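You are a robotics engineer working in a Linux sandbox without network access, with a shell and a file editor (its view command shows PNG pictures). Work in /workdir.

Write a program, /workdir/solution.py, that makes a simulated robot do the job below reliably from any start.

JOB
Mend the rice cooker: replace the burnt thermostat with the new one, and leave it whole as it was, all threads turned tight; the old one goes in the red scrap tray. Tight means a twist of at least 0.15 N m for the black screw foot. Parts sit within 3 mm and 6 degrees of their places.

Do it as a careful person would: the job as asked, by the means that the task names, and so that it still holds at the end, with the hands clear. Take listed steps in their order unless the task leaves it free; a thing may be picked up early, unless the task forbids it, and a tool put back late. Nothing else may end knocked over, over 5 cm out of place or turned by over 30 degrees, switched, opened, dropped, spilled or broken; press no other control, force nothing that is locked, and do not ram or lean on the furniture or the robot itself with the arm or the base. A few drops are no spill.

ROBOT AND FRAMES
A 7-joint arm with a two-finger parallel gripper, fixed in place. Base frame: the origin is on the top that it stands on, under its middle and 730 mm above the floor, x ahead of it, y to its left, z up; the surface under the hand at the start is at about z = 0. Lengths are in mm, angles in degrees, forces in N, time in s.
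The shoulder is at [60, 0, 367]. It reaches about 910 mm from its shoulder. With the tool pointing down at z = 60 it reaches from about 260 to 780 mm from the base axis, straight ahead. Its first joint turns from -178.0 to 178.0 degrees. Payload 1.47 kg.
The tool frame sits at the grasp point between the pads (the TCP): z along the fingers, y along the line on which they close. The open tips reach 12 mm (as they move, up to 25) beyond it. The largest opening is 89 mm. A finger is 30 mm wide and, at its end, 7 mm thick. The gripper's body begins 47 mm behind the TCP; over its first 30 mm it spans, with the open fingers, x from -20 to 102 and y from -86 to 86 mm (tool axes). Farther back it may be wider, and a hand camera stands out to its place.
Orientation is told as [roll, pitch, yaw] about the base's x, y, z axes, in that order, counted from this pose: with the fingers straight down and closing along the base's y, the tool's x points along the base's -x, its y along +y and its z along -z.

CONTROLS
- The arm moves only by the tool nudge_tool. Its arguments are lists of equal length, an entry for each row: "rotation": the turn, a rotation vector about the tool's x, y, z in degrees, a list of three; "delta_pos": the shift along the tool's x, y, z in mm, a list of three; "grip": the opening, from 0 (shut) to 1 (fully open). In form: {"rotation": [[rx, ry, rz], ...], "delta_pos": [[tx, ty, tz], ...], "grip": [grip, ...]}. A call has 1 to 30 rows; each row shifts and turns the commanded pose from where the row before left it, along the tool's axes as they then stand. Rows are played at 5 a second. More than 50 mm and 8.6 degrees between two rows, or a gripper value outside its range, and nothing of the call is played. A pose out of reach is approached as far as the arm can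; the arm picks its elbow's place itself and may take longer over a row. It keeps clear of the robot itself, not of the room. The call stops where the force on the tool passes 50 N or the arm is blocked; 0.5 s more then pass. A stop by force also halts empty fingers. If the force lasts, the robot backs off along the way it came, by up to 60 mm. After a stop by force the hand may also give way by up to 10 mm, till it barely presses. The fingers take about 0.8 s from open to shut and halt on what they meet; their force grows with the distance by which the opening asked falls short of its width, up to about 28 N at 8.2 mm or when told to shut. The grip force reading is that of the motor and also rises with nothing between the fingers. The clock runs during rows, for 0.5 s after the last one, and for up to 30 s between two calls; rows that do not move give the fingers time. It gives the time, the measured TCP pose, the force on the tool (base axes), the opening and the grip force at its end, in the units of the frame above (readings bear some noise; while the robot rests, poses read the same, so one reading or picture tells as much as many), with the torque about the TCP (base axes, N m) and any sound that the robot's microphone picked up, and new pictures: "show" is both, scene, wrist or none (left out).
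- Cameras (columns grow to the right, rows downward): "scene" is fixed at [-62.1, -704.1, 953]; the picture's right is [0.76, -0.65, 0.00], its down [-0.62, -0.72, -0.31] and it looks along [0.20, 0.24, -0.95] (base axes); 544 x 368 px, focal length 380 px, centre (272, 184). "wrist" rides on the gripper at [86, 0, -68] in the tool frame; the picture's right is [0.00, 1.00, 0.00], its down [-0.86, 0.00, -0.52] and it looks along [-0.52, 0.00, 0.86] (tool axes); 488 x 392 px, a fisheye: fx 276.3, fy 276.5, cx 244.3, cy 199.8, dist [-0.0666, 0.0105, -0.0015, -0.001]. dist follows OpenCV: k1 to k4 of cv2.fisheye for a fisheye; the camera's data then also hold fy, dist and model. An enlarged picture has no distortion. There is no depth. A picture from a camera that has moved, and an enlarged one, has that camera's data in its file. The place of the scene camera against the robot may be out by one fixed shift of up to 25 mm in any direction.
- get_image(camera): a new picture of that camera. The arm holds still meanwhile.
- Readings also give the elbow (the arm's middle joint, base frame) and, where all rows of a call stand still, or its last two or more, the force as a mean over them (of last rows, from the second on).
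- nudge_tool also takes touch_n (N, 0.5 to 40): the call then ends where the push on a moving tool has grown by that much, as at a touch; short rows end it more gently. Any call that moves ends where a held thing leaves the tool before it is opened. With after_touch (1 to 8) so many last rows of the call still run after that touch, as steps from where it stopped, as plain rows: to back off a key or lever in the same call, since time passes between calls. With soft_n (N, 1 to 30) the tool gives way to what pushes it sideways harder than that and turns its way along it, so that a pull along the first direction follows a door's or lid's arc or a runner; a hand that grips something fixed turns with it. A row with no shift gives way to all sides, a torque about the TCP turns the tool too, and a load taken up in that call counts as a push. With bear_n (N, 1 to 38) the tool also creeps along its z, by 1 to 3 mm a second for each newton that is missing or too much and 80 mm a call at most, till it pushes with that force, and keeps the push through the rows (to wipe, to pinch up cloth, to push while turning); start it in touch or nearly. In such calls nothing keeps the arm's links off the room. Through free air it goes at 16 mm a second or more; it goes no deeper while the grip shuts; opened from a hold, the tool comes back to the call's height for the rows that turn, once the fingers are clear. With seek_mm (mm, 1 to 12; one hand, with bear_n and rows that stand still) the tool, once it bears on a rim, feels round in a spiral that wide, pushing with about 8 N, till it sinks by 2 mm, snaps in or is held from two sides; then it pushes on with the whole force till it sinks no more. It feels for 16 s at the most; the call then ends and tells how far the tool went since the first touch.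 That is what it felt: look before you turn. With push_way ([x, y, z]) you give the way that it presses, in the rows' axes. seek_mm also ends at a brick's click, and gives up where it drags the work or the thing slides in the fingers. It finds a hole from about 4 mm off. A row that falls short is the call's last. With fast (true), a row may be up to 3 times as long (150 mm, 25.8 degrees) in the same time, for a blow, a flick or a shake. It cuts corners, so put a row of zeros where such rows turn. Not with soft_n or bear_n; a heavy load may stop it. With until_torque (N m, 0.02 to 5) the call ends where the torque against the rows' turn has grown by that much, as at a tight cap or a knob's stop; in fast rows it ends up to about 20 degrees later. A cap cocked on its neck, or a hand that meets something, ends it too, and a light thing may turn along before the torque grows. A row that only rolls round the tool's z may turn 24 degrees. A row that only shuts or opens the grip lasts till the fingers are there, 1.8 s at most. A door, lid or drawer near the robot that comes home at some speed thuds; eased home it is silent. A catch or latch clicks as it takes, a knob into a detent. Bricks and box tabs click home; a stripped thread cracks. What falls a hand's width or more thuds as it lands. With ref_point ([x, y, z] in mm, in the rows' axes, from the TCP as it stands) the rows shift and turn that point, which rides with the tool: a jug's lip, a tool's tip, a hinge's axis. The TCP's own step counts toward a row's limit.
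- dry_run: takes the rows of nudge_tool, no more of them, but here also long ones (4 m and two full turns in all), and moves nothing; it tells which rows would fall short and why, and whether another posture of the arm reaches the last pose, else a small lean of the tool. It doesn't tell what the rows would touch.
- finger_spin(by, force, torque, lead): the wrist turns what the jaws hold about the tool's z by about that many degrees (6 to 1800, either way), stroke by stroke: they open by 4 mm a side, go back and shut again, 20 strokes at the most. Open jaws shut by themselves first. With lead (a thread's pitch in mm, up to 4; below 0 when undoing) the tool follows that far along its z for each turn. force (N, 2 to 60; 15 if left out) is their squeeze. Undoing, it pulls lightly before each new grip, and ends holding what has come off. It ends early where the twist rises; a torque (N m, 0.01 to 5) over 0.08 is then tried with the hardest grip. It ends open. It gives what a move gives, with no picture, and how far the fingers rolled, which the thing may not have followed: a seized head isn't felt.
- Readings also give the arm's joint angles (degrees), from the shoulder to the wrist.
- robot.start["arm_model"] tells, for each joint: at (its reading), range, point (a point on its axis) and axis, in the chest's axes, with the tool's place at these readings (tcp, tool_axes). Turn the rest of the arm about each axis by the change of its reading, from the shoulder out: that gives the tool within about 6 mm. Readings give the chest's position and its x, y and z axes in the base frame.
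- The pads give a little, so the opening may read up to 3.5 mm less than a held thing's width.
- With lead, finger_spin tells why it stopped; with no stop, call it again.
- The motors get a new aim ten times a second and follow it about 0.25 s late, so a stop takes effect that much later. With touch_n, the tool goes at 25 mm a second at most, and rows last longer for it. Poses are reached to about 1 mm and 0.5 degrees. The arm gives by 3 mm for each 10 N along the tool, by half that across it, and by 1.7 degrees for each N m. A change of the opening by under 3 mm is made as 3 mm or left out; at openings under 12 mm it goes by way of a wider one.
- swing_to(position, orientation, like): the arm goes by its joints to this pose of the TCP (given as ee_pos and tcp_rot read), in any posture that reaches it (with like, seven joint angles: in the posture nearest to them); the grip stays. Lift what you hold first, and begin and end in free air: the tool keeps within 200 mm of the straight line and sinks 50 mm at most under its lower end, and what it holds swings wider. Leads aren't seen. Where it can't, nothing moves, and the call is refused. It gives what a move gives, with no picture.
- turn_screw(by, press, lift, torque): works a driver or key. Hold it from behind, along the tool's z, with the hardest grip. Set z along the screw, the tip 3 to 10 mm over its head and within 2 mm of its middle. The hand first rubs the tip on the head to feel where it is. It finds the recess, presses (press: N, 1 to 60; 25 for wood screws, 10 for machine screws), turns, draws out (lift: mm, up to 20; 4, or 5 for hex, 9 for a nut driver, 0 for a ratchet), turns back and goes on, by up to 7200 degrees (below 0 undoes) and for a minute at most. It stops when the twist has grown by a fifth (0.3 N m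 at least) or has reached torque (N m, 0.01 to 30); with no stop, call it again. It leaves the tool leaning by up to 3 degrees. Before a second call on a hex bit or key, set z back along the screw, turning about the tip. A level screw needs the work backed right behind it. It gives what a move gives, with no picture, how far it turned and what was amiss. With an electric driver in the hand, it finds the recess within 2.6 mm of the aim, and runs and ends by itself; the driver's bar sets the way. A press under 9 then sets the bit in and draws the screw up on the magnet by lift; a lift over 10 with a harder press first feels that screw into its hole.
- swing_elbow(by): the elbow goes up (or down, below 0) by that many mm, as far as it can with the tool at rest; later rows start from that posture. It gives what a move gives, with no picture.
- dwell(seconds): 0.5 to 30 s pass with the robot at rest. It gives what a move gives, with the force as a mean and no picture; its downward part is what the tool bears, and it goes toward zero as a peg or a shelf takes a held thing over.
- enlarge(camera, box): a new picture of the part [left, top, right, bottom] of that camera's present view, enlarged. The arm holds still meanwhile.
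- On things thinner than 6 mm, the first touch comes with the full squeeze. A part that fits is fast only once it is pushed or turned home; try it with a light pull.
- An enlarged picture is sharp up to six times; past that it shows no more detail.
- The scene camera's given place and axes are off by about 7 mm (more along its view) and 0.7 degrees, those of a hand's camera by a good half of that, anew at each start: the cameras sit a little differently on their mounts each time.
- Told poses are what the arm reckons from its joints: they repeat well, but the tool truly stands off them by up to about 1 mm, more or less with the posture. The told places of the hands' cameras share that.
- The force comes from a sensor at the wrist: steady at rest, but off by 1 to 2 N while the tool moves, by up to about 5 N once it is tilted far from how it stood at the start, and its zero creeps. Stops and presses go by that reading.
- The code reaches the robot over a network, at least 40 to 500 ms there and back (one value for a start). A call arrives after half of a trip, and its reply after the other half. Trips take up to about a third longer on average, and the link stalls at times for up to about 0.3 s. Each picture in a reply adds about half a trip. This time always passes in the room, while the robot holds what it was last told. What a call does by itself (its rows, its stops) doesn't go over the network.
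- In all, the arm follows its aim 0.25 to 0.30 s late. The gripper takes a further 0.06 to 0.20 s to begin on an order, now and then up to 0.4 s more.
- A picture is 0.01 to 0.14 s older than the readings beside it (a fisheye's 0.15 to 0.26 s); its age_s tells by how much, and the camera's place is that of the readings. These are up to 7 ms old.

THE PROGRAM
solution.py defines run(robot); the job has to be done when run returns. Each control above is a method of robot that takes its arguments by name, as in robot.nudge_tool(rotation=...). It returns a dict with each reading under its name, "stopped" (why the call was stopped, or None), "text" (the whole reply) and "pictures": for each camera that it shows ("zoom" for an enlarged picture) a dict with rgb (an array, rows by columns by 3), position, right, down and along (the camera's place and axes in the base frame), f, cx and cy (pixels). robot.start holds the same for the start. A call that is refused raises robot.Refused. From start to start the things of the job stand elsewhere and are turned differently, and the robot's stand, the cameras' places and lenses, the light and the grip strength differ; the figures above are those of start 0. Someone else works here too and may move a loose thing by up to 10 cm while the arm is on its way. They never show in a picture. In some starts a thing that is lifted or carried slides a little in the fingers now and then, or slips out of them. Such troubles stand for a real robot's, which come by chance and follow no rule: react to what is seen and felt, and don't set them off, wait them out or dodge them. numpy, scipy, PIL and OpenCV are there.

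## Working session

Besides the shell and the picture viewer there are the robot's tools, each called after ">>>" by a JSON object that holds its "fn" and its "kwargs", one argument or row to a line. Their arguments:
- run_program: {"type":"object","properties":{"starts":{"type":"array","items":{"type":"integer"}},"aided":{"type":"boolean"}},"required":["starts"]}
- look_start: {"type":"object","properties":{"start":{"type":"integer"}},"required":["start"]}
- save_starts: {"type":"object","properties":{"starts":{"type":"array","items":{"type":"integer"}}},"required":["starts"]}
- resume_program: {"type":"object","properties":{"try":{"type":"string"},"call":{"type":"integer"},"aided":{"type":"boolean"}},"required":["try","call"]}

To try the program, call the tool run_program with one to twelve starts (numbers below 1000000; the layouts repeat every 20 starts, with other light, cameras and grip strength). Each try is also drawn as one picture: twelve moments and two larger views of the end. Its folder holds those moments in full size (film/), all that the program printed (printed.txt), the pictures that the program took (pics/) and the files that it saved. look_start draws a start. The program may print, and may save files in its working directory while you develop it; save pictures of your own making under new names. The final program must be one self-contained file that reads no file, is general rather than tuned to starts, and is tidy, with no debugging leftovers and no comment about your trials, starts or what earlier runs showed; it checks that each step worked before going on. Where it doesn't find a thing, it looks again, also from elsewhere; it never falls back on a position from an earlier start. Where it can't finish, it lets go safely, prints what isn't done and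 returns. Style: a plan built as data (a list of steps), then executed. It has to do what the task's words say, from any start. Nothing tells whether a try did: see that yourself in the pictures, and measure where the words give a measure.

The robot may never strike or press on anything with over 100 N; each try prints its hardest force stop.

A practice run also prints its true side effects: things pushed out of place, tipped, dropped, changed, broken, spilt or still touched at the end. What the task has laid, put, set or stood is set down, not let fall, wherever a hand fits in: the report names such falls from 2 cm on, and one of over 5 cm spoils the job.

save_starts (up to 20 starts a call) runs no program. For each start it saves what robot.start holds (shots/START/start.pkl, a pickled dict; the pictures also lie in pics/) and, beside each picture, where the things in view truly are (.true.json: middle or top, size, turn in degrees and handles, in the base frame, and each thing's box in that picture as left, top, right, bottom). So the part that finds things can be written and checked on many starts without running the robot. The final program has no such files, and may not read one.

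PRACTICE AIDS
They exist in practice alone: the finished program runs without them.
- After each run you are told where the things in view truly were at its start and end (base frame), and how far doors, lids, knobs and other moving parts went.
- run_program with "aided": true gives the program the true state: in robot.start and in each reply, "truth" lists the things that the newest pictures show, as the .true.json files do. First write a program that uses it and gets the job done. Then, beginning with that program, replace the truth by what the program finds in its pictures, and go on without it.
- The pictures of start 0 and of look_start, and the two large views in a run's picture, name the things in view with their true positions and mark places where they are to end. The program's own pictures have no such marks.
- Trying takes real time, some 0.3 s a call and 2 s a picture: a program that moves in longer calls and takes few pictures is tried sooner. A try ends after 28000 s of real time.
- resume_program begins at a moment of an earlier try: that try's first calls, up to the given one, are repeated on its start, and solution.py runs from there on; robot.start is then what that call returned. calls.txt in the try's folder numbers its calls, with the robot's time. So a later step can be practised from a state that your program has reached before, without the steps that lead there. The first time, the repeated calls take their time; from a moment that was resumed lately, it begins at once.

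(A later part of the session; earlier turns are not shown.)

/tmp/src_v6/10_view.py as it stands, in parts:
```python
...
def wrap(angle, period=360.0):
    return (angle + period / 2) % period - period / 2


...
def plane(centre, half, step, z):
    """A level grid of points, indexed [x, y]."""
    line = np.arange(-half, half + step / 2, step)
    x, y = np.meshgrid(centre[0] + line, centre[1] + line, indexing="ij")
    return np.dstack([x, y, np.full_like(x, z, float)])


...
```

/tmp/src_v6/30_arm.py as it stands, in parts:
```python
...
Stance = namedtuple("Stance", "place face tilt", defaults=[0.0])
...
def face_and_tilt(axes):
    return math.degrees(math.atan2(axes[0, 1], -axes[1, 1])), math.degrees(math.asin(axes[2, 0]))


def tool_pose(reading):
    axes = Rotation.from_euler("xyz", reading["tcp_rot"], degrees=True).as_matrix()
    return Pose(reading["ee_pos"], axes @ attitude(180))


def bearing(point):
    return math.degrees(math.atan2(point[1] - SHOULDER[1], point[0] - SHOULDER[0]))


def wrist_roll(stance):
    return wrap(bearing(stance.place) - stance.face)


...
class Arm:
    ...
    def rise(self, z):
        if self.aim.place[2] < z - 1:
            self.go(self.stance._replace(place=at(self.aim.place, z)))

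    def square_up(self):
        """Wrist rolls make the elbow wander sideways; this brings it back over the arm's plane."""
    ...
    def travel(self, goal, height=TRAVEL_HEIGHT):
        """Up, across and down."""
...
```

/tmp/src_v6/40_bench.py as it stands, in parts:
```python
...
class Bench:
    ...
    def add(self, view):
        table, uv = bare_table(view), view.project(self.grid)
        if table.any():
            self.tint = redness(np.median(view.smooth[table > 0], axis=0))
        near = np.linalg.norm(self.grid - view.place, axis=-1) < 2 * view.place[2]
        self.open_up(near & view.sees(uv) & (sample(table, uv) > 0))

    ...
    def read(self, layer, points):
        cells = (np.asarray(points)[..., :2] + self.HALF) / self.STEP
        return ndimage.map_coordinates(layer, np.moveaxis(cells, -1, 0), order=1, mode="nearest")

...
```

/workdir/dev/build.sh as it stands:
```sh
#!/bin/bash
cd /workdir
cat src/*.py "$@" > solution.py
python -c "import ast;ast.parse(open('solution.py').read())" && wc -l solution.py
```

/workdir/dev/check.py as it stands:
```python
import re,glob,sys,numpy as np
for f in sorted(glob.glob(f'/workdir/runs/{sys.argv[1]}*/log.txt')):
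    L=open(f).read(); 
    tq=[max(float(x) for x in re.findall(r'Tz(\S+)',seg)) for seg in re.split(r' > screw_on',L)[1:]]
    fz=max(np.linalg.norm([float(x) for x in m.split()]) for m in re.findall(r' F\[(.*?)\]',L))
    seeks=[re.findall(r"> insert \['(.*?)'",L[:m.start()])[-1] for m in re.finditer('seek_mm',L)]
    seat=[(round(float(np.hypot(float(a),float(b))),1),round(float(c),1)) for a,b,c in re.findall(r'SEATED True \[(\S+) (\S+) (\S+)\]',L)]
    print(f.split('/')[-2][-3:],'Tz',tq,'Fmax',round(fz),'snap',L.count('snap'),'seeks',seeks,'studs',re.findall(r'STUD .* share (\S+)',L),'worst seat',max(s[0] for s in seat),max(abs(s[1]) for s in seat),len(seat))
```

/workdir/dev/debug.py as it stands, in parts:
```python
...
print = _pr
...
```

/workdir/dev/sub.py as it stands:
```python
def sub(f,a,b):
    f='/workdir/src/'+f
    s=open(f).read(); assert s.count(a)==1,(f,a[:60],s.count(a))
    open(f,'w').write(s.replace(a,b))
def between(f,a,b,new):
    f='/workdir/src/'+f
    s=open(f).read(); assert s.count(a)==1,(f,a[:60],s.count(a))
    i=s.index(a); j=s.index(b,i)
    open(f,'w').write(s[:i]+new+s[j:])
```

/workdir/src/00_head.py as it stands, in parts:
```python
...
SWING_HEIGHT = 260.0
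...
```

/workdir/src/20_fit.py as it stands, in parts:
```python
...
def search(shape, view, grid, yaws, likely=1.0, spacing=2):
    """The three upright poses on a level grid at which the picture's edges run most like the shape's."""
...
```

>>> {"fn": "run_program", "kwargs": {
  "starts": [212,224,225,226,227,228,229,230,231,232,233,234]
}}

```text
start 212: the program ran to its end; ended at 1035 s after 652 calls; force stops 0; side effects: none; picture: runs/035_start212/film.png
truly, at the start (base frame, mm): new thermostat middle [461.0, -186.0, 14.0], turned -60.0 degrees; cream base shell middle [351.0, -44.0, 107.0], turned -45.0 degrees; black screw foot middle [394.0, -2.0, 121.0], turned -45.0 degrees; black screw foot middle [367.0, -102.0, 121.0], turned -45.0 degrees; black screw foot middle [293.0, -29.0, 121.0], turned -45.0 degrees; scrap tray top [397.0, -306.0, 4.0], turned -46.0 degrees; red scrap tray middle [397.0, -306.0, 13.0], turned -46.0 degrees
truly, at the end (base frame, mm): cream base shell middle [351.0, -45.0, 107.0], turned -46.0 degrees; black screw foot middle [394.0, -2.0, 122.0], turned -144.0 degrees; black screw foot middle [367.0, -102.0, 122.0], turned 109.0 degrees; black screw foot middle [293.0, -29.0, 122.0], turned -112.0 degrees; burnt thermostat middle [399.0, -303.0, 18.0], turned -136.0 degrees; scrap tray top [397.0, -306.0, 4.0], turned -46.0 degrees; red scrap tray middle [397.0, -306.0, 13.0], turned -46.0 degrees
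put_in shell: the fingers didn't close on it
The rice cooker is mended.
cpu 21

start 224: the program ran to its end; ended at 1165 s after 689 calls; force stops 0; side effects: none; picture: runs/035_start224/film.png
truly, at the start (base frame, mm): new thermostat middle [134.0, -578.0, 14.0], turned -134.0 degrees; cream base shell middle [267.0, -330.0, 107.0], turned -90.0 degrees; black screw foot middle [327.0, -330.0, 121.0], turned -90.0 degrees; black screw foot middle [237.0, -382.0, 121.0], turned -90.0 degrees; black screw foot middle [237.0, -278.0, 121.0], turned -90.0 degrees; scrap tray top [280.0, -543.0, 4.0], turned -19.0 degrees; red scrap tray middle [280.0, -543.0, 13.0], turned -19.0 degrees
truly, at the end (base frame, mm): cream base shell middle [267.0, -331.0, 107.0], turned -90.0 degrees; black screw foot middle [327.0, -330.0, 122.0], turned 93.0 degrees; black screw foot middle [237.0, -382.0, 122.0], turned 174.0 degrees; black screw foot middle [237.0, -278.0, 122.0], turned -24.0 degrees; burnt thermostat middle [283.0, -542.0, 18.0], turned -109.0 degrees; scrap tray top [280.0, -543.0, 4.0], turned -19.0 degrees; rice cooker leaflet middle [547.0, -513.0, 133.0], turned -98.0 degrees; red scrap tray middle [280.0, -543.0, 13.0], turned -19.0 degrees
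clip_on bridge: it slipped out of the fingers
put_in shell: it slipped out of the fingers
The rice cooker is mended.
cpu 74

start 225: the program ran to its end; ended at 997 s after 619 calls; force stops 0; side effects: none; picture: runs/035_start225/film.png
truly, at the start (base frame, mm): new thermostat middle [191.0, -554.0, 14.0], turned 142.0 degrees; cream base shell middle [217.0, -280.0, 107.0], turned -90.0 degrees; black screw foot middle [277.0, -280.0, 121.0], turned -90.0 degrees; black screw foot middle [187.0, -332.0, 121.0], turned -90.0 degrees; black screw foot middle [187.0, -228.0, 121.0], turned -90.0 degrees; scrap tray top [80.0, -435.0, 4.0], turned 58.0 degrees; red scrap tray middle [80.0, -435.0, 13.0], turned 58.0 degrees
truly, at the end (base frame, mm): cream base shell middle [217.0, -281.0, 107.0], turned -90.0 degrees; black screw foot middle [277.0, -280.0, 122.0], turned 141.0 degrees; black screw foot middle [187.0, -332.0, 122.0], turned 12.0 degrees; black screw foot middle [187.0, -228.0, 122.0], turned -112.0 degrees; burnt thermostat middle [79.0, -435.0, 18.0], turned -32.0 degrees; scrap tray top [80.0, -435.0, 4.0], turned 58.0 degrees; red scrap tray middle [80.0, -435.0, 13.0], turned 58.0 degrees; rice cooker leaflet middle [452.0, -485.0, 133.0], turned -92.0 degrees
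The rice cooker is mended.
cpu 18

start 226: the program ran to its end; ended at 1182 s after 673 calls; force stops 0; side effects: none; picture: runs/035_start226/film.png
truly, at the start (base frame, mm): new thermostat middle [130.0, -515.0, 14.0], turned -5.0 degrees; cream base shell middle [267.0, -380.0, 107.0], turned -90.0 degrees; black screw foot middle [327.0, -380.0, 121.0], turned -90.0 degrees; black screw foot middle [237.0, -432.0, 121.0], turned -90.0 degrees; black screw foot middle [237.0, -328.0, 121.0], turned -90.0 degrees; scrap tray top [107.0, -722.0, 4.0], turned -5.0 degrees; large yellow transformer middle [413.0, -102.0, 27.0], turned 90.0 degrees; black round capacitor middle [359.0, -102.0, 22.0], turned -90.0 degrees; green round capacitor middle [251.0, -102.0, 25.0], turned 90.0 degrees; rice cooker leaflet middle [538.0, -521.0, 133.0], turned -87.0 degrees; large brown capacitor middle [305.0, -34.0, 32.0], turned 0.0 degrees; finned heat sink middle [414.0, -34.0, 28.0], turned -90.0 degrees; yellow block capacitor middle [359.0, -34.0, 22.0], turned 0.0 degrees; short white header middle [197.0, -102.0, 18.0], turned -90.0 degrees
truly, at the end (base frame, mm): cream base shell middle [267.0, -380.0, 107.0], turned -90.0 degrees; black screw foot middle [327.0, -380.0, 122.0], turned -86.0 degrees; black screw foot middle [237.0, -432.0, 122.0], turned -67.0 degrees; black screw foot middle [237.0, -328.0, 122.0], turned 105.0 degrees; burnt thermostat middle [99.0, -719.0, 18.0], turned -95.0 degrees; scrap tray top [107.0, -722.0, 4.0], turned -5.0 degrees; red scrap tray middle [107.0, -722.0, 13.0], turned -5.0 degrees
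screw_on foot 1: the fingers didn't close on it
The rice cooker is mended.
cpu 19

start 227: the program ran to its end; ended at 1033 s after 630 calls; force stops 0; side effects: none; picture: runs/035_start227/film.png
truly, at the start (base frame, mm): new thermostat middle [271.0, -550.0, 14.0], turned -48.0 degrees; cream base shell middle [217.0, -380.0, 107.0], turned -90.0 degrees; black screw foot middle [277.0, -380.0, 121.0], turned -90.0 degrees; black screw foot middle [187.0, -432.0, 121.0], turned -90.0 degrees; black screw foot middle [187.0, -328.0, 121.0], turned -90.0 degrees; scrap tray top [104.0, -657.0, 4.0], turned 13.0 degrees; green round capacitor middle [201.0, -102.0, 25.0], turned 90.0 degrees; black round capacitor middle [309.0, -102.0, 22.0], turned -90.0 degrees; short white header middle [147.0, -102.0, 18.0], turned -90.0 degrees; large yellow transformer middle [363.0, -102.0, 27.0], turned 90.0 degrees; large brown capacitor middle [255.0, -34.0, 32.0], turned 0.0 degrees; small teal transformer middle [201.0, -34.0, 22.0], turned -90.0 degrees; yellow block capacitor middle [309.0, -34.0, 22.0], turned 0.0 degrees; black round capacitor middle [147.0, -34.0, 22.0], turned 0.0 degrees; finned heat sink middle [364.0, -34.0, 28.0], turned -90.0 degrees; rice cooker leaflet middle [447.0, -578.0, 133.0], turned -92.0 degrees
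truly, at the end (base frame, mm): cream base shell middle [217.0, -381.0, 107.0], turned -90.0 degrees; black screw foot middle [277.0, -380.0, 122.0], turned 67.0 degrees; black screw foot middle [187.0, -432.0, 121.0], turned -134.0 degrees; black screw foot middle [187.0, -328.0, 122.0], turned -141.0 degrees; burnt thermostat middle [104.0, -657.0, 18.0], turned -77.0 degrees; scrap tray top [104.0, -657.0, 4.0], turned 13.0 degrees; red scrap tray middle [104.0, -657.0, 13.0], turned 13.0 degrees; rice cooker leaflet middle [447.0, -578.0, 133.0], turned -92.0 degrees
The rice cooker is mended.
cpu 17

start 228: the program ran to its end; ended at 1155 s after 628 calls; force stops 0; side effects: none; picture: runs/035_start228/film.png
truly, at the start (base frame, mm): new thermostat middle [282.0, -475.0, 14.0], turned 19.0 degrees; cream base shell middle [217.0, -280.0, 107.0], turned -90.0 degrees; black screw foot middle [277.0, -280.0, 121.0], turned -90.0 degrees; black screw foot middle [187.0, -332.0, 121.0], turned -90.0 degrees; black screw foot middle [187.0, -228.0, 121.0], turned -90.0 degrees; scrap tray top [91.0, -484.0, 4.0], turned -93.0 degrees; red scrap tray middle [91.0, -484.0, 13.0], turned -93.0 degrees
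truly, at the end (base frame, mm): cream base shell middle [217.0, -281.0, 107.0], turned -90.0 degrees; black screw foot middle [277.0, -280.0, 122.0], turned -18.0 degrees; black screw foot middle [187.0, -332.0, 122.0], turned 100.0 degrees; black screw foot middle [187.0, -228.0, 122.0], turned -100.0 degrees; burnt thermostat middle [92.0, -484.0, 18.0], turned 178.0 degrees; scrap tray top [91.0, -484.0, 4.0], turned -93.0 degrees; red scrap tray middle [91.0, -484.0, 13.0], turned -93.0 degrees; rice cooker leaflet middle [475.0, -342.0, 133.0], turned -103.0 degrees
The rice cooker is mended.
cpu 18

start 229: the program ran to its end; ended at 951 s after 609 calls; force stops 0; side effects: none; picture: runs/035_start229/film.png
truly, at the start (base frame, mm): new thermostat middle [112.0, -662.0, 14.0], turned 66.0 degrees; cream base shell middle [267.0, -330.0, 107.0], turned -90.0 degrees; black screw foot middle [327.0, -330.0, 121.0], turned -90.0 degrees; black screw foot middle [237.0, -382.0, 121.0], turned -90.0 degrees; black screw foot middle [237.0, -278.0, 121.0], turned -90.0 degrees; scrap tray top [166.0, -512.0, 4.0], turned -42.0 degrees; red scrap tray middle [166.0, -512.0, 13.0], turned -42.0 degrees
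truly, at the end (base frame, mm): cream base shell middle [267.0, -331.0, 107.0], turned -90.0 degrees; black screw foot middle [327.0, -330.0, 122.0], turned 99.0 degrees; black screw foot middle [237.0, -382.0, 122.0], turned -156.0 degrees; black screw foot middle [237.0, -278.0, 122.0], turned -17.0 degrees; burnt thermostat middle [167.0, -511.0, 18.0], turned -132.0 degrees; scrap tray top [166.0, -512.0, 4.0], turned -42.0 degrees; red scrap tray middle [166.0, -512.0, 13.0], turned -42.0 degrees; rice cooker leaflet middle [535.0, -459.0, 133.0], turned -86.0 degrees
The rice cooker is mended.
cpu 18

start 230: the program ran to its end; ended at 1156 s after 674 calls; force stops 0; side effects: none; picture: runs/035_start230/film.png
truly, at the start (base frame, mm): new thermostat middle [683.0, 102.0, 14.0], turned 88.0 degrees; cream base shell middle [480.0, 217.0, 107.0], turned 0.0 degrees; black screw foot middle [480.0, 277.0, 121.0], turned 0.0 degrees; black screw foot middle [532.0, 187.0, 121.0], turned 0.0 degrees; black screw foot middle [428.0, 187.0, 121.0], turned 0.0 degrees; scrap tray top [677.0, 227.0, 4.0], turned 41.0 degrees
truly, at the end (base frame, mm): cream base shell middle [480.0, 217.0, 107.0], turned 0.0 degrees; black screw foot middle [480.0, 277.0, 122.0], turned 11.0 degrees; black screw foot middle [532.0, 187.0, 122.0], turned -162.0 degrees; black screw foot middle [428.0, 187.0, 122.0], turned 175.0 degrees; burnt thermostat middle [676.0, 227.0, 18.0], turned -48.0 degrees; scrap tray top [677.0, 227.0, 4.0], turned 41.0 degrees; red scrap tray middle [677.0, 227.0, 13.0], turned 41.0 degrees; rice cooker leaflet middle [630.0, 428.0, 133.0], turned -3.0 degrees
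put_in new thermostat: the fingers didn't close on it
The rice cooker is mended.
cpu 19

start 231: the program ran to its end; ended at 1071 s after 682 calls; force stops 0; side effects: none; picture: runs/035_start231/film.png
truly, at the start (base frame, mm): new thermostat middle [382.0, 35.0, 14.0], turned 142.0 degrees; cream base shell middle [592.0, 214.0, 107.0], turned -135.0 degrees; black screw foot middle [634.0, 172.0, 121.0], turned -135.0 degrees; black screw foot middle [534.0, 199.0, 121.0], turned -135.0 degrees; black screw foot middle [607.0, 272.0, 121.0], turned -135.0 degrees; scrap tray top [561.0, 40.0, 4.0], turned 130.0 degrees
truly, at the end (base frame, mm): cream base shell middle [592.0, 215.0, 107.0], turned -135.0 degrees; metal bridge middle [592.0, 214.0, 103.0], turned -135.0 degrees; black screw foot middle [634.0, 172.0, 122.0], turned 169.0 degrees; black screw foot middle [534.0, 199.0, 122.0], turned 148.0 degrees; black screw foot middle [607.0, 272.0, 122.0], turned 144.0 degrees; burnt thermostat middle [561.0, 40.0, 18.0], turned -140.0 degrees; scrap tray top [561.0, 40.0, 4.0], turned 130.0 degrees; rice cooker leaflet middle [709.0, -72.0, 133.0], turned -132.0 degrees; red scrap tray middle [561.0, 40.0, 13.0], turned 130.0 degrees
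put_in new thermostat: the fingers didn't close on it
The rice cooker is mended.
cpu 19

start 232: the program ran to its end; ended at 1313 s after 645 calls; force stops 0; side effects: none; picture: runs/035_start232/film.png
truly, at the start (base frame, mm): new thermostat middle [461.0, -186.0, 14.0], turned -60.0 degrees; cream base shell middle [351.0, -45.0, 107.0], turned -45.0 degrees; black screw foot middle [394.0, -2.0, 121.0], turned -45.0 degrees; black screw foot middle [367.0, -103.0, 121.0], turned -45.0 degrees; black screw foot middle [293.0, -29.0, 121.0], turned -45.0 degrees; scrap tray top [397.0, -306.0, 4.0], turned -46.0 degrees; rice cooker leaflet middle [565.0, 95.0, 133.0], turned -38.0 degrees; large yellow transformer middle [258.0, 255.0, 27.0], turned 135.0 degrees; black round capacitor middle [220.0, 217.0, 22.0], turned -45.0 degrees; finned heat sink middle [211.0, 304.0, 28.0], turned -45.0 degrees; yellow block capacitor middle [172.0, 265.0, 22.0], turned 45.0 degrees; large brown capacitor middle [134.0, 227.0, 32.0], turned 45.0 degrees
truly, at the end (base frame, mm): cream base shell middle [351.0, -45.0, 107.0], turned -45.0 degrees; black screw foot middle [394.0, -2.0, 122.0], turned -138.0 degrees; black screw foot middle [367.0, -103.0, 122.0], turned 117.0 degrees; black screw foot middle [293.0, -29.0, 122.0], turned -129.0 degrees; burnt thermostat middle [397.0, -306.0, 18.0], turned -136.0 degrees; scrap tray top [397.0, -306.0, 4.0], turned -46.0 degrees; red scrap tray middle [397.0, -306.0, 13.0], turned -46.0 degrees
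The rice cooker is mended.
cpu 18

start 233: the program ran to its end; ended at 994 s after 662 calls; force stops 0; side effects: none; picture: runs/035_start233/film.png
truly, at the start (base frame, mm): new thermostat middle [601.0, 93.0, 14.0], turned 26.0 degrees; cream base shell middle [530.0, 267.0, 107.0], turned 0.0 degrees; black screw foot middle [530.0, 327.0, 121.0], turned 0.0 degrees; black screw foot middle [582.0, 237.0, 121.0], turned 0.0 degrees; black screw foot middle [478.0, 237.0, 121.0], turned 0.0 degrees; scrap tray top [718.0, 102.0, 4.0], turned 23.0 degrees
truly, at the end (base frame, mm): cream base shell middle [531.0, 267.0, 107.0], turned 0.0 degrees; black screw foot middle [530.0, 327.0, 122.0], turned -152.0 degrees; black screw foot middle [582.0, 237.0, 122.0], turned -118.0 degrees; black screw foot middle [478.0, 237.0, 122.0], turned -117.0 degrees; burnt thermostat middle [718.0, 103.0, 18.0], turned -67.0 degrees; scrap tray top [718.0, 102.0, 4.0], turned 23.0 degrees; red scrap tray middle [718.0, 102.0, 13.0], turned 23.0 degrees
The rice cooker is mended.
cpu 19

start 234: the program ran to its end; ended at 1372 s after 703 calls; force stops 0; side effects: none; picture: runs/035_start234/film.png
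truly, at the start (base frame, mm): new thermostat middle [79.0, -542.0, 14.0], turned -18.0 degrees; cream base shell middle [267.0, -380.0, 107.0], turned -90.0 degrees; black screw foot middle [327.0, -380.0, 121.0], turned -90.0 degrees; black screw foot middle [237.0, -432.0, 121.0], turned -90.0 degrees; black screw foot middle [237.0, -328.0, 121.0], turned -90.0 degrees; scrap tray top [247.0, -567.0, 4.0], turned -129.0 degrees
truly, at the end (base frame, mm): cream base shell middle [267.0, -381.0, 107.0], turned -90.0 degrees; black screw foot middle [327.0, -380.0, 122.0], turned 77.0 degrees; black screw foot middle [237.0, -432.0, 122.0], turned -152.0 degrees; black screw foot middle [237.0, -328.0, 122.0], turned 52.0 degrees; burnt thermostat middle [247.0, -566.0, 18.0], turned -39.0 degrees; scrap tray top [247.0, -567.0, 4.0], turned -129.0 degrees; red scrap tray middle [247.0, -567.0, 13.0], turned -129.0 degrees; rice cooker leaflet middle [504.0, -524.0, 133.0], turned -93.0 degrees
take_off foot 2: the arm didn't get there (out of reach)
  setting it down: the arm didn't get there (out of reach)
put_in spring: the fingers didn't close on it
The rice cooker is mended.
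cpu 24
```

```bash
cd /workdir; python dev/check.py 035; grep -n "!!" runs/035_start234/log.txt | head; n=$(grep -n "!! take_off foot 2" runs/035_start234/log.txt | head -1 | cut -d: -f1); sed -n "$((n-9)),$((n+32))p" runs/035_start234/log.txt | cut -c1-230; grep SPOT runs/035_start234/log.txt
```

```text
212 Tz [0.37, 0.32, 0.33] Fmax 17 snap 1 seeks ['new thermostat', 'foot 1', 'foot 3'] studs ['0.96', '0.99', '1.00'] worst seat 0.8 0.5 7
224 Tz [0.37, 0.49, 0.36] Fmax 31 snap 1 seeks [] studs ['0.99', '0.93', '0.98'] worst seat 0.5 0.7 7
225 Tz [0.42, 0.4, 0.41] Fmax 15 snap 1 seeks [] studs ['0.99', '0.98', '1.00'] worst seat 0.7 0.6 7
226 Tz [0.01, 0.4, 0.47, 0.35] Fmax 23 snap 1 seeks ['foot 3'] studs ['0.99', '0.99', '1.00', '0.99'] worst seat 0.5 1.5 7
227 Tz [0.35, 0.3, 0.36] Fmax 27 snap 1 seeks ['foot 1', 'foot 2'] studs ['0.99', '0.79', '0.96'] worst seat 0.9 0.7 7
228 Tz [0.4, 0.39, 0.38] Fmax 18 snap 1 seeks [] studs ['0.96', '1.00', '1.00'] worst seat 0.6 1.1 7
229 Tz [0.46, 0.45, 0.35] Fmax 17 snap 1 seeks ['new thermostat', 'foot 1'] studs ['0.96', '0.88', '0.98'] worst seat 0.6 0.9 7
230 Tz [0.31, 0.28, 0.44] Fmax 27 snap 1 seeks ['foot 1', 'foot 3'] studs ['1.00', '1.00', '1.00'] worst seat 0.5 1.5 7
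231 Tz [0.37, 0.33, 0.36] Fmax 31 snap 1 seeks ['foot 2'] studs ['0.87', '0.94', '0.99'] worst seat 1.2 1.8 7
232 Tz [0.3, 0.48, 0.41] Fmax 30 snap 1 seeks ['foot 2', 'foot 3'] studs ['1.00', '1.00', '1.00'] worst seat 0.3 1.1 7
233 Tz [0.44, 0.36, 0.46] Fmax 32 snap 1 seeks ['foot 1', 'foot 3'] studs ['0.99', '0.99', '0.99'] worst seat 0.4 0.8 7
234 Tz [0.47, 0.36, 0.33] Fmax 16 snap 1 seeks ['new thermostat', 'foot 1', 'foot 2', 'foot 3'] studs ['0.96', '1.00', '0.96'] worst seat 1.2 2.0 7
186:!! take_off foot 2: the arm didn't get there (out of reach)
192:!!   setting it down: the arm didn't get there (out of reach)
501:!! put_in spring: the fingers didn't close on it
904:!! The rice cooker is mended.
906:!! cpu 24
   #151 nudge n1 t301 p[237.6 -327.7 145.5] r[0.3 -0.2 25.5] F[-0.4 0.7 0.6] Tz0.03 w27.5 g28.2 j3 80 j7 121   
   #152 nudge n12 t304 p[237.6 -328.4 147.4] r[-0.1 0.0 -70.7] F[-0.2 0.3 -0.4] Tz0.0 w27.5 g27.9 j3 90 j7 -120   
   #153 nudge n3 t306 p[237.4 -328.9 148.9] r[-0.1 0.0 -70.8] F[0.2 -0.0 -0.2] Tz0.0 w27.5 g27.8 j3 90 j7 -120   
   #154 nudge n3 t307 p[237.4 -328.6 150.7] r[-0.1 0.0 -70.8] F[0.1 -0.1 -0.3] Tz0.0 w27.5 g28.1 j3 90 j7 -120   
   #155 nudge n4 t309 p[237.4 -328.3 167.7] r[-0.1 0.0 -70.8] F[0.2 -0.2 -0.2] Tz0.0 w27.5 g28.2 j3 93 j7 -121 {'touch_n': 38}  
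 > park []
  SPOT foot [-3.1 -270.3]
   #156 nudge n3 t311 p[237.4 -327.9 264.7] r[-0.1 0.0 -70.8] F[0.1 -0.3 0.0] Tz0.01 w27.5 g27.3 j3 110 j7 -125   
   #157 nudge n21 t315 p[78.8 -290.6 207.9] r[0.3 -0.1 -179.7] F[0.3 0.1 -0.2] Tz0.01 w27.5 g28.6 j3 114 j7 -26   out of reach, approached as far as the arm can: row 15 (row 15: joint 1, 2 at its end (1 is at the shoulder); short 
!! take_off foot 2: the arm didn't get there (out of reach)
 > recover []
 > park []
  SPOT foot [-3.1 -270.3]
   #158 nudge n2 t317 p[78.8 -290.8 260.2] r[0.0 -0.2 -179.6] F[0.2 0.0 -0.3] Tz0.01 w27.5 g28.0 j3 122 j7 -24   
   #159 nudge n7 t319 p[53.2 -285.4 235.3] r[-0.2 -0.2 162.9] F[0.0 -0.1 -0.2] Tz0.0 w27.5 g27.8 j3 121 j7 -10   out of reach, approached as far as the arm can: row 3 (row 3: joint 1, 2 at its end (1 is at the shoulder); short by 
!!   setting it down: the arm didn't get there (out of reach)
   #160 nudge n30 t320 p[54.0 -286.1 232.6] r[-0.2 -0.2 163.0] F[0.2 -0.2 -0.3] Tz0.0 w27.5 g27.5 j3 120 j7 -10 {'touch_n': 3.0}  out of reach, approached as far as the arm can: row 2 (row 2: joint 1, 2 at its end (1 is at the sho
   #161 nudge n30 t322 p[55.3 -287.2 227.9] r[-0.2 -0.7 163.0] F[-0.3 0.2 -0.3] Tz0.01 w27.5 g28.1 j3 119 j7 -10 {'touch_n': 3.0}  out of reach, approached as far as the arm can: row 5 (row 5: joint 1, 2 at its end (1 is at the sh
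   #162 nudge n30 t324 p[56.3 -288.9 223.3] r[-0.6 -1.2 162.9] F[-0.1 0.0 -0.1] Tz0.01 w27.5 g27.7 j3 118 j7 -10 {'touch_n': 3.0}  out of reach, approached as far as the arm can: row 5 (row 5: joint 1, 2 at its end (1 is at the sh
   #163 nudge n30 t326 p[57.5 -290.0 219.3] r[-0.6 -1.2 162.9] F[0.2 -0.2 -0.4] Tz0.01 w27.5 g28.1 j3 117 j7 -10 {'touch_n': 3.0}  out of reach, approached as far as the arm can: row 5 (row 5: joint 1, 2 at its end (1 is at the sh
   #164 nudge n30 t328 p[59.7 -290.7 214.1] r[-0.5 -1.7 162.9] F[0.0 0.1 -0.2] Tz0.0 w27.5 g27.6 j3 116 j7 -10 {'touch_n': 3.0}  out of reach, approached as far as the arm can: row 5 (row 5: joint 1, 2 at its end (1 is at the shou
   #165 nudge n30 t330 p[60.9 -291.7 210.2] r[-1.0 -1.7 162.9] F[-0.3 0.1 0.1] Tz0.01 w27.5 g27.6 j3 115 j7 -10 {'touch_n': 3.0}  out of reach, approached as far as the arm can: row 5 (row 5: joint 1, 2 at its end (1 is at the sho
   #166 nudge n30 t332 p[61.9 -293.3 205.0] r[-1.0 -2.2 162.9] F[-0.2 -0.4 -0.3] Tz0.01 w27.5 g28.3 j3 114 j7 -10 {'touch_n': 3.0}  out of reach, approached as far as the arm can: row 5 (row 5: joint 1, 2 at its end (1 is at the s
   #167 nudge n30 t334 p[63.1 -293.4 200.2] r[-1.0 -2.7 162.9] F[0.0 -0.5 -0.2] Tz0.01 w27.5 g27.7 j3 113 j7 -10 {'touch_n': 3.0}  out of reach, approached as far as the arm can: row 5 (row 5: joint 1, 2 at its end (1 is at the sh
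   #168 nudge n30 t336 p[64.0 -295.0 195.6] r[-1.5 -2.8 162.9] F[0.0 -0.2 -0.3] Tz0.01 w27.5 g28.1 j3 112 j7 -10 {'touch_n': 3.0}  out of reach, approached as far as the arm can: row 5 (row 5: joint 1, 2 at its end (1 is at the sh
   #169 nudge n30 t338 p[66.4 -295.4 191.1] r[-1.5 -3.3 162.9] F[-0.3 -0.2 0.0] Tz0.01 w27.5 g27.1 j3 111 j7 -10 {'touch_n': 3.0}  out of reach, approached as far as the arm can: row 5 (row 5: joint 1, 2 at its end (1 is at the sh
   #170 nudge n30 t340 p[67.4 -296.3 184.1] r[-1.5 -3.3 162.9] F[0.0 0.0 0.1] Tz0.01 w27.5 g28.3 j3 109 j7 -10 {'touch_n': 3.0}  out of reach, approached as far as the arm can: row 6 (row 6: joint 1, 2 at its end (1 is at the shou
   #171 nudge n30 t342 p[69.5 -297.8 177.8] r[-1.4 -3.8 162.9] F[0.0 -0.2 -0.2] Tz0.01 w27.5 g28.4 j3 108 j7 -10 {'touch_n': 3.0}  out of reach, approached as far as the arm can: row 6 (row 6: joint 1, 2 at its end (1 is at the sh
   #172 nudge n30 t344 p[70.8 -299.2 172.3] r[-1.9 -4.3 162.9] F[0.0 -0.5 -0.2] Tz0.01 w27.5 g27.8 j3 106 j7 -10 {'touch_n': 3.0}  out of reach, approached as far as the arm can: row 6 (row 6: joint 1, 2 at its end (1 is at the sh
   #173 nudge n30 t347 p[72.2 -299.9 165.4] r[-1.9 -4.8 162.9] F[0.0 -0.2 -0.3] Tz0.01 w27.5 g28.1 j3 105 j7 -10 {'touch_n': 3.0}  out of reach, approached as far as the arm can: row 6 (row 6: joint 1, 2 at its end (1 is at the sh
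   #174 nudge n30 t349 p[74.2 -301.9 159.2] r[-1.9 -4.8 162.9] F[-0.1 -0.1 -0.1] Tz0.01 w27.5 g28.0 j3 103 j7 -10 {'touch_n': 3.0}  out of reach, approached as far as the arm can: row 6 (row 6: joint 1, 2 at its end (1 is at the s
   #175 nudge n30 t351 p[75.8 -302.3 153.2] r[-2.4 -5.4 162.9] F[-0.1 -0.6 -0.4] Tz0.01 w27.5 g27.9 j3 102 j7 -10 {'touch_n': 3.0}  out of reach, approached as far as the arm can: row 6 (row 6: joint 1, 2 at its end (1 is at the s
   #176 nudge n30 t353 p[76.6 -303.9 146.0] r[-2.4 -5.4 162.9] F[-0.2 -0.6 0.1] Tz0.0 w27.5 g28.1 j3 100 j7 -11 {'touch_n': 3.0}  out of reach, approached as far as the arm can: row 6 (row 6: joint 1, 2 at its end (1 is at the sho
   #177 nudge n30 t356 p[78.1 -305.0 139.8] r[-2.3 -5.9 162.9] F[0.0 -0.2 -0.2] Tz0.01 w27.5 g28.1 j3 99 j7 -11 {'touch_n': 3.0}  out of reach, approached as far as the arm can: row 6 (row 6: joint 1, 2 at its end (1 is at the sho
   #178 nudge n30 t358 p[79.8 -306.8 131.3] r[-2.9 -6.4 163.0] F[-0.5 -0.3 -0.4] Tz0.01 w27.5 g27.9 j3 98 j7 -11 {'touch_n': 3.0}  out of reach, approached as far as the arm can: row 7 (row 7: joint 1, 2 at its end (1 is at the sh
   #179 nudge n30 t360 p[81.4 -308.7 122.1] r[-2.9 -6.4 163.0] F[0.0 -0.4 -0.3] Tz0.01 w27.5 g27.7 j3 96 j7 -11 {'touch_n': 3.0}  out of reach, approached as far as the arm can: row 8 (row 8: joint 1, 2 at its end (1 is at the sho
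   #180 nudge n30 t363 p[83.4 -309.9 112.1] r[-2.8 -6.9 163.0] F[-0.4 -0.2 -0.3] Tz0.0 w27.5 g27.7 j3 94 j7 -11 {'touch_n': 3.0}  out of reach, approached as far as the arm can: row 8 (row 8: joint 1, 2 at its end (1 is at the sho
   #181 nudge n30 t366 p[84.5 -311.6 102.7] r[-3.3 -7.5 163.1] F[-0.3 -0.6 -0.2] Tz0.0 w27.5 g27.7 j3 92 j7 -12 {'touch_n': 3.0}  out of reach, approached as far as the arm can: row 8 (row 8: joint 1, 2 at its end (1 is at the sho
   #182 nudge n30 t373 p[84.7 -311.7 57.1] r[-3.1 -7.2 163.3] F[-0.4 -0.5 -0.4] Tz0.0 w27.5 g28.2 j3 80 j7 -10 {'touch_n': 3.0}  
   #183 nudge n26 t375 p[85.1 -311.8 47.5] r[-3.1 -7.1 163.3] F[-1.5 -0.1 -0.1] Tz0.0 w27.5 g28.2 j3 78 j7 -10 {'touch_n': 3.0} stopped in row 8: the force on the tool changed by as much a 
   #184 nudge n19 t377 p[85.3 -312.3 46.6] r[-2.9 -6.7 163.5] F[-1.4 0.2 0.2] Tz0.02 w27.2 g27.8 j3 78 j7 -10 {'touch_n': 3.0} stopped in row 4: the force on the tool changed by as much a 
   #185 nudge n18 t378 p[85.2 -312.0 46.3] r[-3.2 -6.7 163.2] F[-2.9 0.3 -0.1] Tz-0.04 w27.2 g27.8 j3 78 j7 -10 {'touch_n': 3.0} stopped in row 2: the force on the tool changed by as much a 
  SPOT shell [47.1 -409.5]
  SPOT bridge [117.1 -629.5]
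  SPOT foot [97.1 -269.5]
  SPOT foot [-3.1 -270.3]
  SPOT foot [-3.1 -270.3]
  SPOT foot [147.9 -530.0]
  SPOT shell [7.0 -429.9]
  SPOT bridge [117.3 -630.0]
  SPOT spring [387.4 -230.0]
```

```bash
cd /workdir && sed -n 95,176p runs/035_start234/log.txt | grep -E "#| > " | sed -E 's/ r\[.*(w[0-9.]+) g[0-9.]+/ \1/' | cut -c1-90 | awk 'NR%3==1 || /swing| > /'; sed -n 150,160p runs/035_start234/calls.txt; sed -n 222,250p runs/035_start234/log.txt | cut -c1-170; python - <<'E'
import re,glob
for f in sorted(glob.glob('/workdir/runs/03[25]_*/log.txt'))+sorted(glob.glob('/workdir/runs/02[46]_*/log.txt')):
    L=open(f).read(); j=[int(x) for x in re.findall(r' j3 (-?\d+)',L)]
    print(f.split('/')[-2][-3:],min(j),max(j),L.count(' swing'),end=' | ')
E
```

```text
   #79 nudge n1 t155 p[328.4 -380.2 143.7] w26.9 j3 -16 j7 127   
   #82 nudge n3 t161 p[328.1 -380.3 149.6] w26.9 j3 26 j7 -127   
 > park []
   #84 nudge n1 t164 p[328.1 -380.1 183.4] w26.9 j3 28 j7 -130   
   #87 enlarge [191, 211, 301, 320]
   #89 nudge n7 t173 p[95.9 -269.9 31.3] w26.9 j3 -6 j7 -85 {'touch_n': 3.0}  
 > release []
 > take_off ['foot 2']
   #93 nudge n5 t180 p[95.9 -268.4 190.3] w38.1 j3 24 j7 -117   
   #96 enlarge [200, 158, 295, 253]
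 > pick ['foot 2']
   #97 nudge n1 t185 p[237.7 -326.8 190.4] w38.1 j3 38 j7 -90   
   #100 nudge n5 t196 p[237.0 -327.2 157.6] w38.1 j3 85 j7 149   
   #103 nudge n1 t201 p[237.6 -327.8 140.2] w26.5 j3 65 j7 157   
   #106 nudge n1 t207 p[237.4 -328.3 141.1] w26.9 j3 88 j7 -107   
   #109 nudge n1 t214 p[237.6 -327.9 140.5] w27.9 j3 74 j7 116   
   #112 nudge n1 t220 p[237.3 -328.1 141.3] w27.9 j3 88 j7 -116   
   #115 nudge n1 t226 p[237.8 -327.9 141.2] w27.9 j3 75 j7 117   
   #118 nudge n1 t232 p[237.5 -328.5 141.9] w27.5 j3 88 j7 -117   
   #121 nudge n1 t238 p[237.7 -327.9 141.5] w26.9 j3 76 j7 118   
   #124 nudge n1 t244 p[237.4 -328.0 142.1] w26.9 j3 88 j7 -118   
   #127 nudge n1 t250 p[237.7 -327.7 142.3] w26.9 j3 77 j7 119   
   #130 nudge n1 t256 p[237.4 -327.9 143.1] w26.9 j3 88 j7 -119   
   #133 nudge n1 t262 p[237.6 -327.7 143.3] w27.5 j3 78 j7 120   
   #136 nudge n1 t268 p[237.2 -328.2 144.1] w27.5 j3 89 j7 -119   
   #139 nudge n1 t274 p[237.8 -327.9 143.7] w27.9 j3 78 j7 120   
   #142 nudge n1 t281 p[237.1 -328.4 144.3] w27.9 j3 89 j7 -120   
   #145 nudge n1 t288 p[237.4 -328.1 146.1] w27.9 j3 79 j7 120   
   #148 nudge n1 t294 p[237.2 -328.0 146.8] w27.9 j3 90 j7 -120   
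150 299.4 s nudge_tool
151 301.0 s nudge_tool
152 304.4 s nudge_tool
153 305.9 s nudge_tool
154 307.4 s nudge_tool
155 309.2 s nudge_tool
156 310.9 s nudge_tool
157 315.4 s nudge_tool
158 316.8 s nudge_tool
159 318.9 s nudge_tool
160 320.2 s nudge_tool
 > take_off ['foot 2']
   #189 nudge n3 t384 p[87.1 -311.9 260.5] r[-0.1 -7.1 163.0] F[0.0 -0.4 -0.2] Tz0.0 w36.4 g0.1 j3 117 j7 -8   
   #190 swing n0 t389 p[87.6 -311.7 260.3] r[-0.1 -7.2 162.8] F[-0.2 0.0 -0.4] Tz0.01 w36.4 g0.0 j3 -37 j7 -43 {'position': [87.1, -311.9, 260.5], 'orientation': [-0.1, -
   #191 nudge n7 t391 p[232.7 -303.0 190.6] r[0.0 0.1 128.8] F[0.5 -0.2 -0.2] Tz0.01 w36.4 g0.0 j3 -28 j7 -3   
   #192 enlarge [127, 0, 444, 316]
  COOKER [266.83 -380.38 89.00] yaw -0.5 lean 0.0 shares [1.0, 0.11]
   #193 enlarge [217, 118, 319, 220]
  SEE in_cooker foot #193 share 0.23 red 0.17 NO [237.20 -328.22 112.86] yaw -0.5 lean 0.0 
 > retrieve ['foot 2']
   #194 nudge n1 t394 p[232.6 -303.1 190.6] r[0.0 0.1 128.8] F[0.1 0.1 -0.1] Tz0.01 w88.4 g0.0 j3 -28 j7 -3   
   #195 nudge n1 t396 p[232.7 -303.2 220.6] r[0.0 0.2 128.8] F[0.2 -0.1 0.3] Tz0.01 w88.4 g0.0 j3 -27 j7 -1   
   #196 nudge n8 t398 p[266.7 -380.1 220.1] r[0.0 -0.1 168.8] F[0.2 -0.0 -0.1] Tz0.01 w88.4 g0.0 j3 -33 j7 -52   
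   #197 enlarge [132, 47, 361, 276]
   #198 nudge n15 t403 p[266.5 -380.6 220.8] r[0.0 -0.1 68.8] F[-0.0 -0.0 -0.1] Tz0.01 w88.4 g0.1 j3 -36 j7 48   
   #199 enlarge [131, 48, 359, 276]
  SEE sight_fallen foot #199 share 0.26 red 0.10 NO [250.02 -428.83 112.00] yaw 0.0 lean 0.0 
 > hunt ['foot 2']
   #200 nudge n3 t408 p[265.8 -379.7 330.7] r[0.0 0.0 68.9] F[0.1 0.1 -0.3] Tz0.01 w88.4 g0.0 j3 -34 j7 54   
   #201 nudge n9 t410 p[237.2 -327.3 330.3] r[-0.1 0.2 118.6] F[0.1 0.1 -0.3] Tz0.01 w88.4 g0.0 j3 -35 j7 12   
   #202 get_image 
   #203 enlarge [298, 135, 382, 219]
  SEE sight foot #203 share 0.92 red 0.05 ok [51.46 -311.03 0.00] yaw -0.5 lean 0.0 
      alts foot 0.92 foot-lying 0.48 foot-inv 0.72
 > take_off ['foot 3']
   #204 nudge n7 t414 p[236.4 -431.7 190.0] r[0.1 0.0 100.1] F[0.1 -0.5 -0.5] Tz0.01 w88.4 g0.0 j3 -43 j7 1   
   #205 enlarge [73, 123, 314, 364]
  COOKER [267.85 -379.99 89.00] yaw -0.4 lean 0.0 shares [0.98, 0.24]
   #206 enlarge [196, 156, 292, 252]
  SEE in_cooker foot #206 share 0.84 red 0.09 ok [237.52 -432.10 112.49] yaw -0.4 lean 0.0 
200 -120 90 2 | 201 -72 70 2 | 202 -56 55 1 | 203 -58 157 2 | 204 -48 89 1 | 205 -59 47 1 | 206 -65 109 1 | 207 -76 31 2 | 208 -65 47 1 | 209 -45 57 0 | 210 -40 103 2 | 211 -110 154 2 | 212 -123 45 2 | 224 -55 84 2 | 225 -48 33 0 | 226 -56 108 3 | 227 -150 28 1 | 228 -154 30 1 | 229 -47 101 1 | 230 -68 102 2 | 231 -43 55 1 | 232 -51 42 0 | 233 -42 140 2 | 234 -153 122 2 | 124 -35 66 0 | 125 -54 56 1 | 126 -48 72 0 | 127 -146 28 1 | 128 -62 48 1 | 129 -57 28 1 | 130 -34 54 1 | 131 -46 47 2 | 133 -24 150 2 | 137 -62 80 1 | 138 -149 42 1 | 142 -86 57 1 | 140 -76 42 0 | 141 -37 154 2 | 143 -23 138 1 | 144 -49 44 1 | 145 -60 45 1 | 146 -45 38 0 | 147 -76 56 2 | 148 -58 48 1 | 149 -53 40 1 | 150 -30 68 1 | 151 -35 64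 1 | 152 -54 24 1 | 
```

```bash
cd /workdir && cat > /tmp/extra.py <<'E'
def run(robot):
    def show(tag, o):
        print(tag, o['ee_pos'], o['tcp_rot'], np.round(o['joint angles']).tolist(), o['elbow'], o['grip_width'], o['t'], (o.get('stopped') or '')[:150])
    o = robot.start; show('start', o)
    for j in robot.start.get('arm_model', {}).get('joints', []) if isinstance(robot.start.get('arm_model'), dict) else []:
        print(j.get('range'))
    j = o['joint angles']
    st = Stance(np.array(o['ee_pos']), *face_and_tilt(tool_pose(o).axes))
    like = [bearing(st.place), 0, 0, j[3], 0, j[5], wrist_roll(st)]
    print('like', np.round(like))
    try:
        o = robot.swing_to(position=o['ee_pos'], orientation=o['tcp_rot'], like=like); show('swing', o)
    except robot.Refused as e:
        print('refused', e)
    for k in range(3):
        try:
            o = robot.swing_elbow(by=100); show('elbow', o); print(o['text'][-250:])
        except robot.Refused as e:
            print('refused', e)
E
dev/build.sh /tmp/extra.py
```

```text
1714 solution.py
```

>>> {"fn": "resume_program", "kwargs": {
  "try": "035_start234",
  "call": 156
}}

```text
start 234: the program ran to its end; ended at 316 s after 4 calls; force stops 0; side effects: cooker foot is still touched; picture: runs/036_start234/film.png
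truly, at the start (base frame, mm): new thermostat middle [79.0, -542.0, 14.0], turned -18.0 degrees; cream base shell middle [267.0, -380.0, 107.0], turned -90.0 degrees; black screw foot middle [327.0, -380.0, 121.0], turned -90.0 degrees; black screw foot middle [237.0, -432.0, 121.0], turned -90.0 degrees; black screw foot middle [237.0, -328.0, 121.0], turned -90.0 degrees; scrap tray top [247.0, -567.0, 4.0], turned -129.0 degrees
truly, at the end (base frame, mm): new thermostat middle [79.0, -542.0, 14.0], turned -18.0 degrees; cream base shell middle [267.0, -380.0, 107.0], turned -90.0 degrees; black screw foot middle [97.0, -270.0, 10.0], turned -141.0 degrees; black screw foot middle [237.0, -432.0, 121.0], turned -90.0 degrees; black screw foot middle [237.0, -327.0, 246.0], turned 142.0 degrees; scrap tray top [247.0, -567.0, 4.0], turned -129.0 degrees; green round capacitor middle [251.0, -102.0, 25.0], turned 90.0 degrees; short white header middle [197.0, -102.0, 18.0], turned -90.0 degrees; black round capacitor middle [359.0, -102.0, 22.0], turned -90.0 degrees; red scrap tray middle [247.0, -567.0, 13.0], turned -129.0 degrees; large yellow transformer middle [413.0, -102.0, 27.0], turned 90.0 degrees; rice cooker leaflet middle [504.0, -524.0, 133.0], turned -93.0 degrees; large brown capacitor middle [305.0, -34.0, 32.0], turned 0.0 degrees; small teal transformer middle [251.0, -34.0, 22.0], turned -90.0 degrees; black round capacitor middle [197.0, -34.0, 22.0], turned 0.0 degrees; yellow block capacitor middle [359.0, -34.0, 22.0], turned 0.0 degrees
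start [237.5, -327.8, 264.9] [-0.1, 0.0, -70.8] [-155.0, 63.0, 110.0, 137.0, -58.0, 83.0, -125.0] [-150.1, -150.9, 515.0] 27.5 310.9 
like [ -62.    0.    0.  137.    0.   83. -171.]
refused it found no way there; nothing moved
elbow [237.7, -327.7, 264.2] [-0.1, 0.0, -70.8] [-168.0, 39.0, 112.0, 140.0, -40.0, 64.0, -138.0] [-95.0, -83.1, 607.1] 27.5 313.0 
ue: [0.01, 0.03, 0.0]
grip_width: 27.5
gripper_force: 27.8
joint angles: [-167.7, 39.1, 112.5, 139.7, -40.4, 64.3, -138.4]
elbow: [-95.0, -83.1, 607.1]
chest position: [-0.0, 0.0, 367.0]
chest axes: [[1.0, 0.0, 0.0], [0.0, 1.0, 0.0], [0.0, 0.0, 1.0]]
elbow [237.9, -327.7, 264.4] [-0.1, 0.0, -70.8] [-176.0, 30.0, 118.0, 141.0, -31.0, 59.0, -146.0] [-62.1, -56.1, 632.9] 27.5 314.5 
28.0
joint angles: [-175.7, 30.1, 118.1, 140.7, -31.3, 58.7, -145.7]
elbow: [-62.1, -56.1, 632.9]
out of reach, approached as far as the arm can: row 1
chest position: [-0.0, 0.0, 367.0]
chest axes: [[1.0, 0.0, 0.0], [0.0, 1.0, 0.0], [0.0, 0.0, 1.0]]
elbow [237.7, -327.7, 264.2] [-0.1, 0.0, -70.8] [-176.0, 30.0, 118.0, 141.0, -31.0, 59.0, -146.0] [-62.1, -56.1, 632.9] 27.5 315.7 
27.7
joint angles: [-175.7, 30.2, 118.1, 140.8, -31.4, 58.7, -145.6]
elbow: [-62.1, -56.1, 632.9]
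out of reach, approached as far as the arm can: row 1
chest position: [-0.0, 0.0, 367.0]
chest axes: [[1.0, 0.0, 0.0], [0.0, 1.0, 0.0], [0.0, 0.0, 1.0]]
```

```bash
cd /workdir && python - <<'E'
exec(open('/workdir/dev/sub.py').read())
between('30_arm.py','    def square_up(self):','    def travel(','''    def square_up(self):
        """Wrist rolls make the elbow wander sideways; this brings it back over the arm's plane."""
        joints = self.now["joint angles"]
        if abs(joints[2]) > (70 if self.held else 45):
            self.rise(SWING_HEIGHT)
            roll = float(np.clip(self.roll, -120, 120))
            orientation = np.add(self.now["tcp_rot"], [0, 0, wrist_roll(self.stance) - roll])
            with contextlib.suppress(self.robot.Refused):
                self.now = self.robot.swing_to(position=self.now["ee_pos"], orientation=wrap(orientation).tolist(),
                                               like=[bearing(self.aim.place), 0, 0, joints[3], 0, joints[5], roll])
                self.aim = self.tool

''')
E
python - <<'E'
import re,glob,numpy as np
for pre in ('032','035'):
  print(pre)
  for f in sorted(glob.glob(f'/workdir/runs/{pre}_*/log.txt')):
    L=open(f).read().splitlines(); out=[]
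    for i,l in enumerate(L):
        if 'seek_mm' in l:
            who=[x for x in L[:i] if ' > insert' in x][-1].split("'")[1]
            P=lambda s: np.array([float(x) for x in re.search(r' p\[(.*?)\]',s).group(1).split()])
            prev=[x for x in L[:i] if ' p[' in x][-1]
            d=P(l)-P(prev)
            out.append(f"{who[:6]} z{P(prev)[2]:.1f} d[{d[0]:.1f} {d[1]:.1f} {d[2]:.1f}]")
    print('  ',f.split('/')[-2][-3:],' | '.join(out))
E
```

```text
032
   200 
   201 
   202 
   203 
   204 foot 1 z149.3 d[0.2 1.3 -2.4] | foot 3 z148.7 d[0.1 1.4 -2.5]
   205 foot 1 z149.0 d[-0.9 1.0 -3.0]
   206 
   207 
   208 bridge z130.3 d[-0.5 0.3 -3.1]
   209 
   210 foot 1 z147.3 d[-1.1 -0.3 -2.7]
   211 
035
   212 new th z100.9 d[0.4 -1.0 -2.8] | foot 1 z149.1 d[-0.8 0.1 -2.8] | foot 3 z148.0 d[-1.0 0.4 -2.3]
   224 
   225 
   226 foot 3 z148.1 d[-0.6 0.2 -2.4]
   227 foot 1 z147.9 d[0.7 0.5 -2.6] | foot 2 z148.3 d[-0.3 1.4 -2.5]
   228 
   229 new th z106.9 d[-0.4 -2.2 -8.0] | foot 1 z149.4 d[-0.3 1.1 -2.6]
   230 foot 1 z148.5 d[-1.1 -0.6 -2.5] | foot 3 z148.1 d[-0.7 0.1 -2.7]
   231 foot 2 z148.6 d[-1.1 -0.7 -3.0]
   232 foot 2 z149.2 d[-1.4 1.2 -2.8] | foot 3 z148.4 d[-2.1 2.9 -2.6]
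   233 foot 1 z147.8 d[-0.3 -0.4 -2.9] | foot 3 z147.5 d[-0.8 -0.3 -2.8]
   234 new th z104.4 d[-0.4 -0.4 -6.2] | foot 1 z148.6 d[0.6 1.2 -2.4] | foot 2 z148.3 d[-0.6 1.2 -2.8] | foot 3 z147.5 d[-0.2 1.2 -2.3]
```

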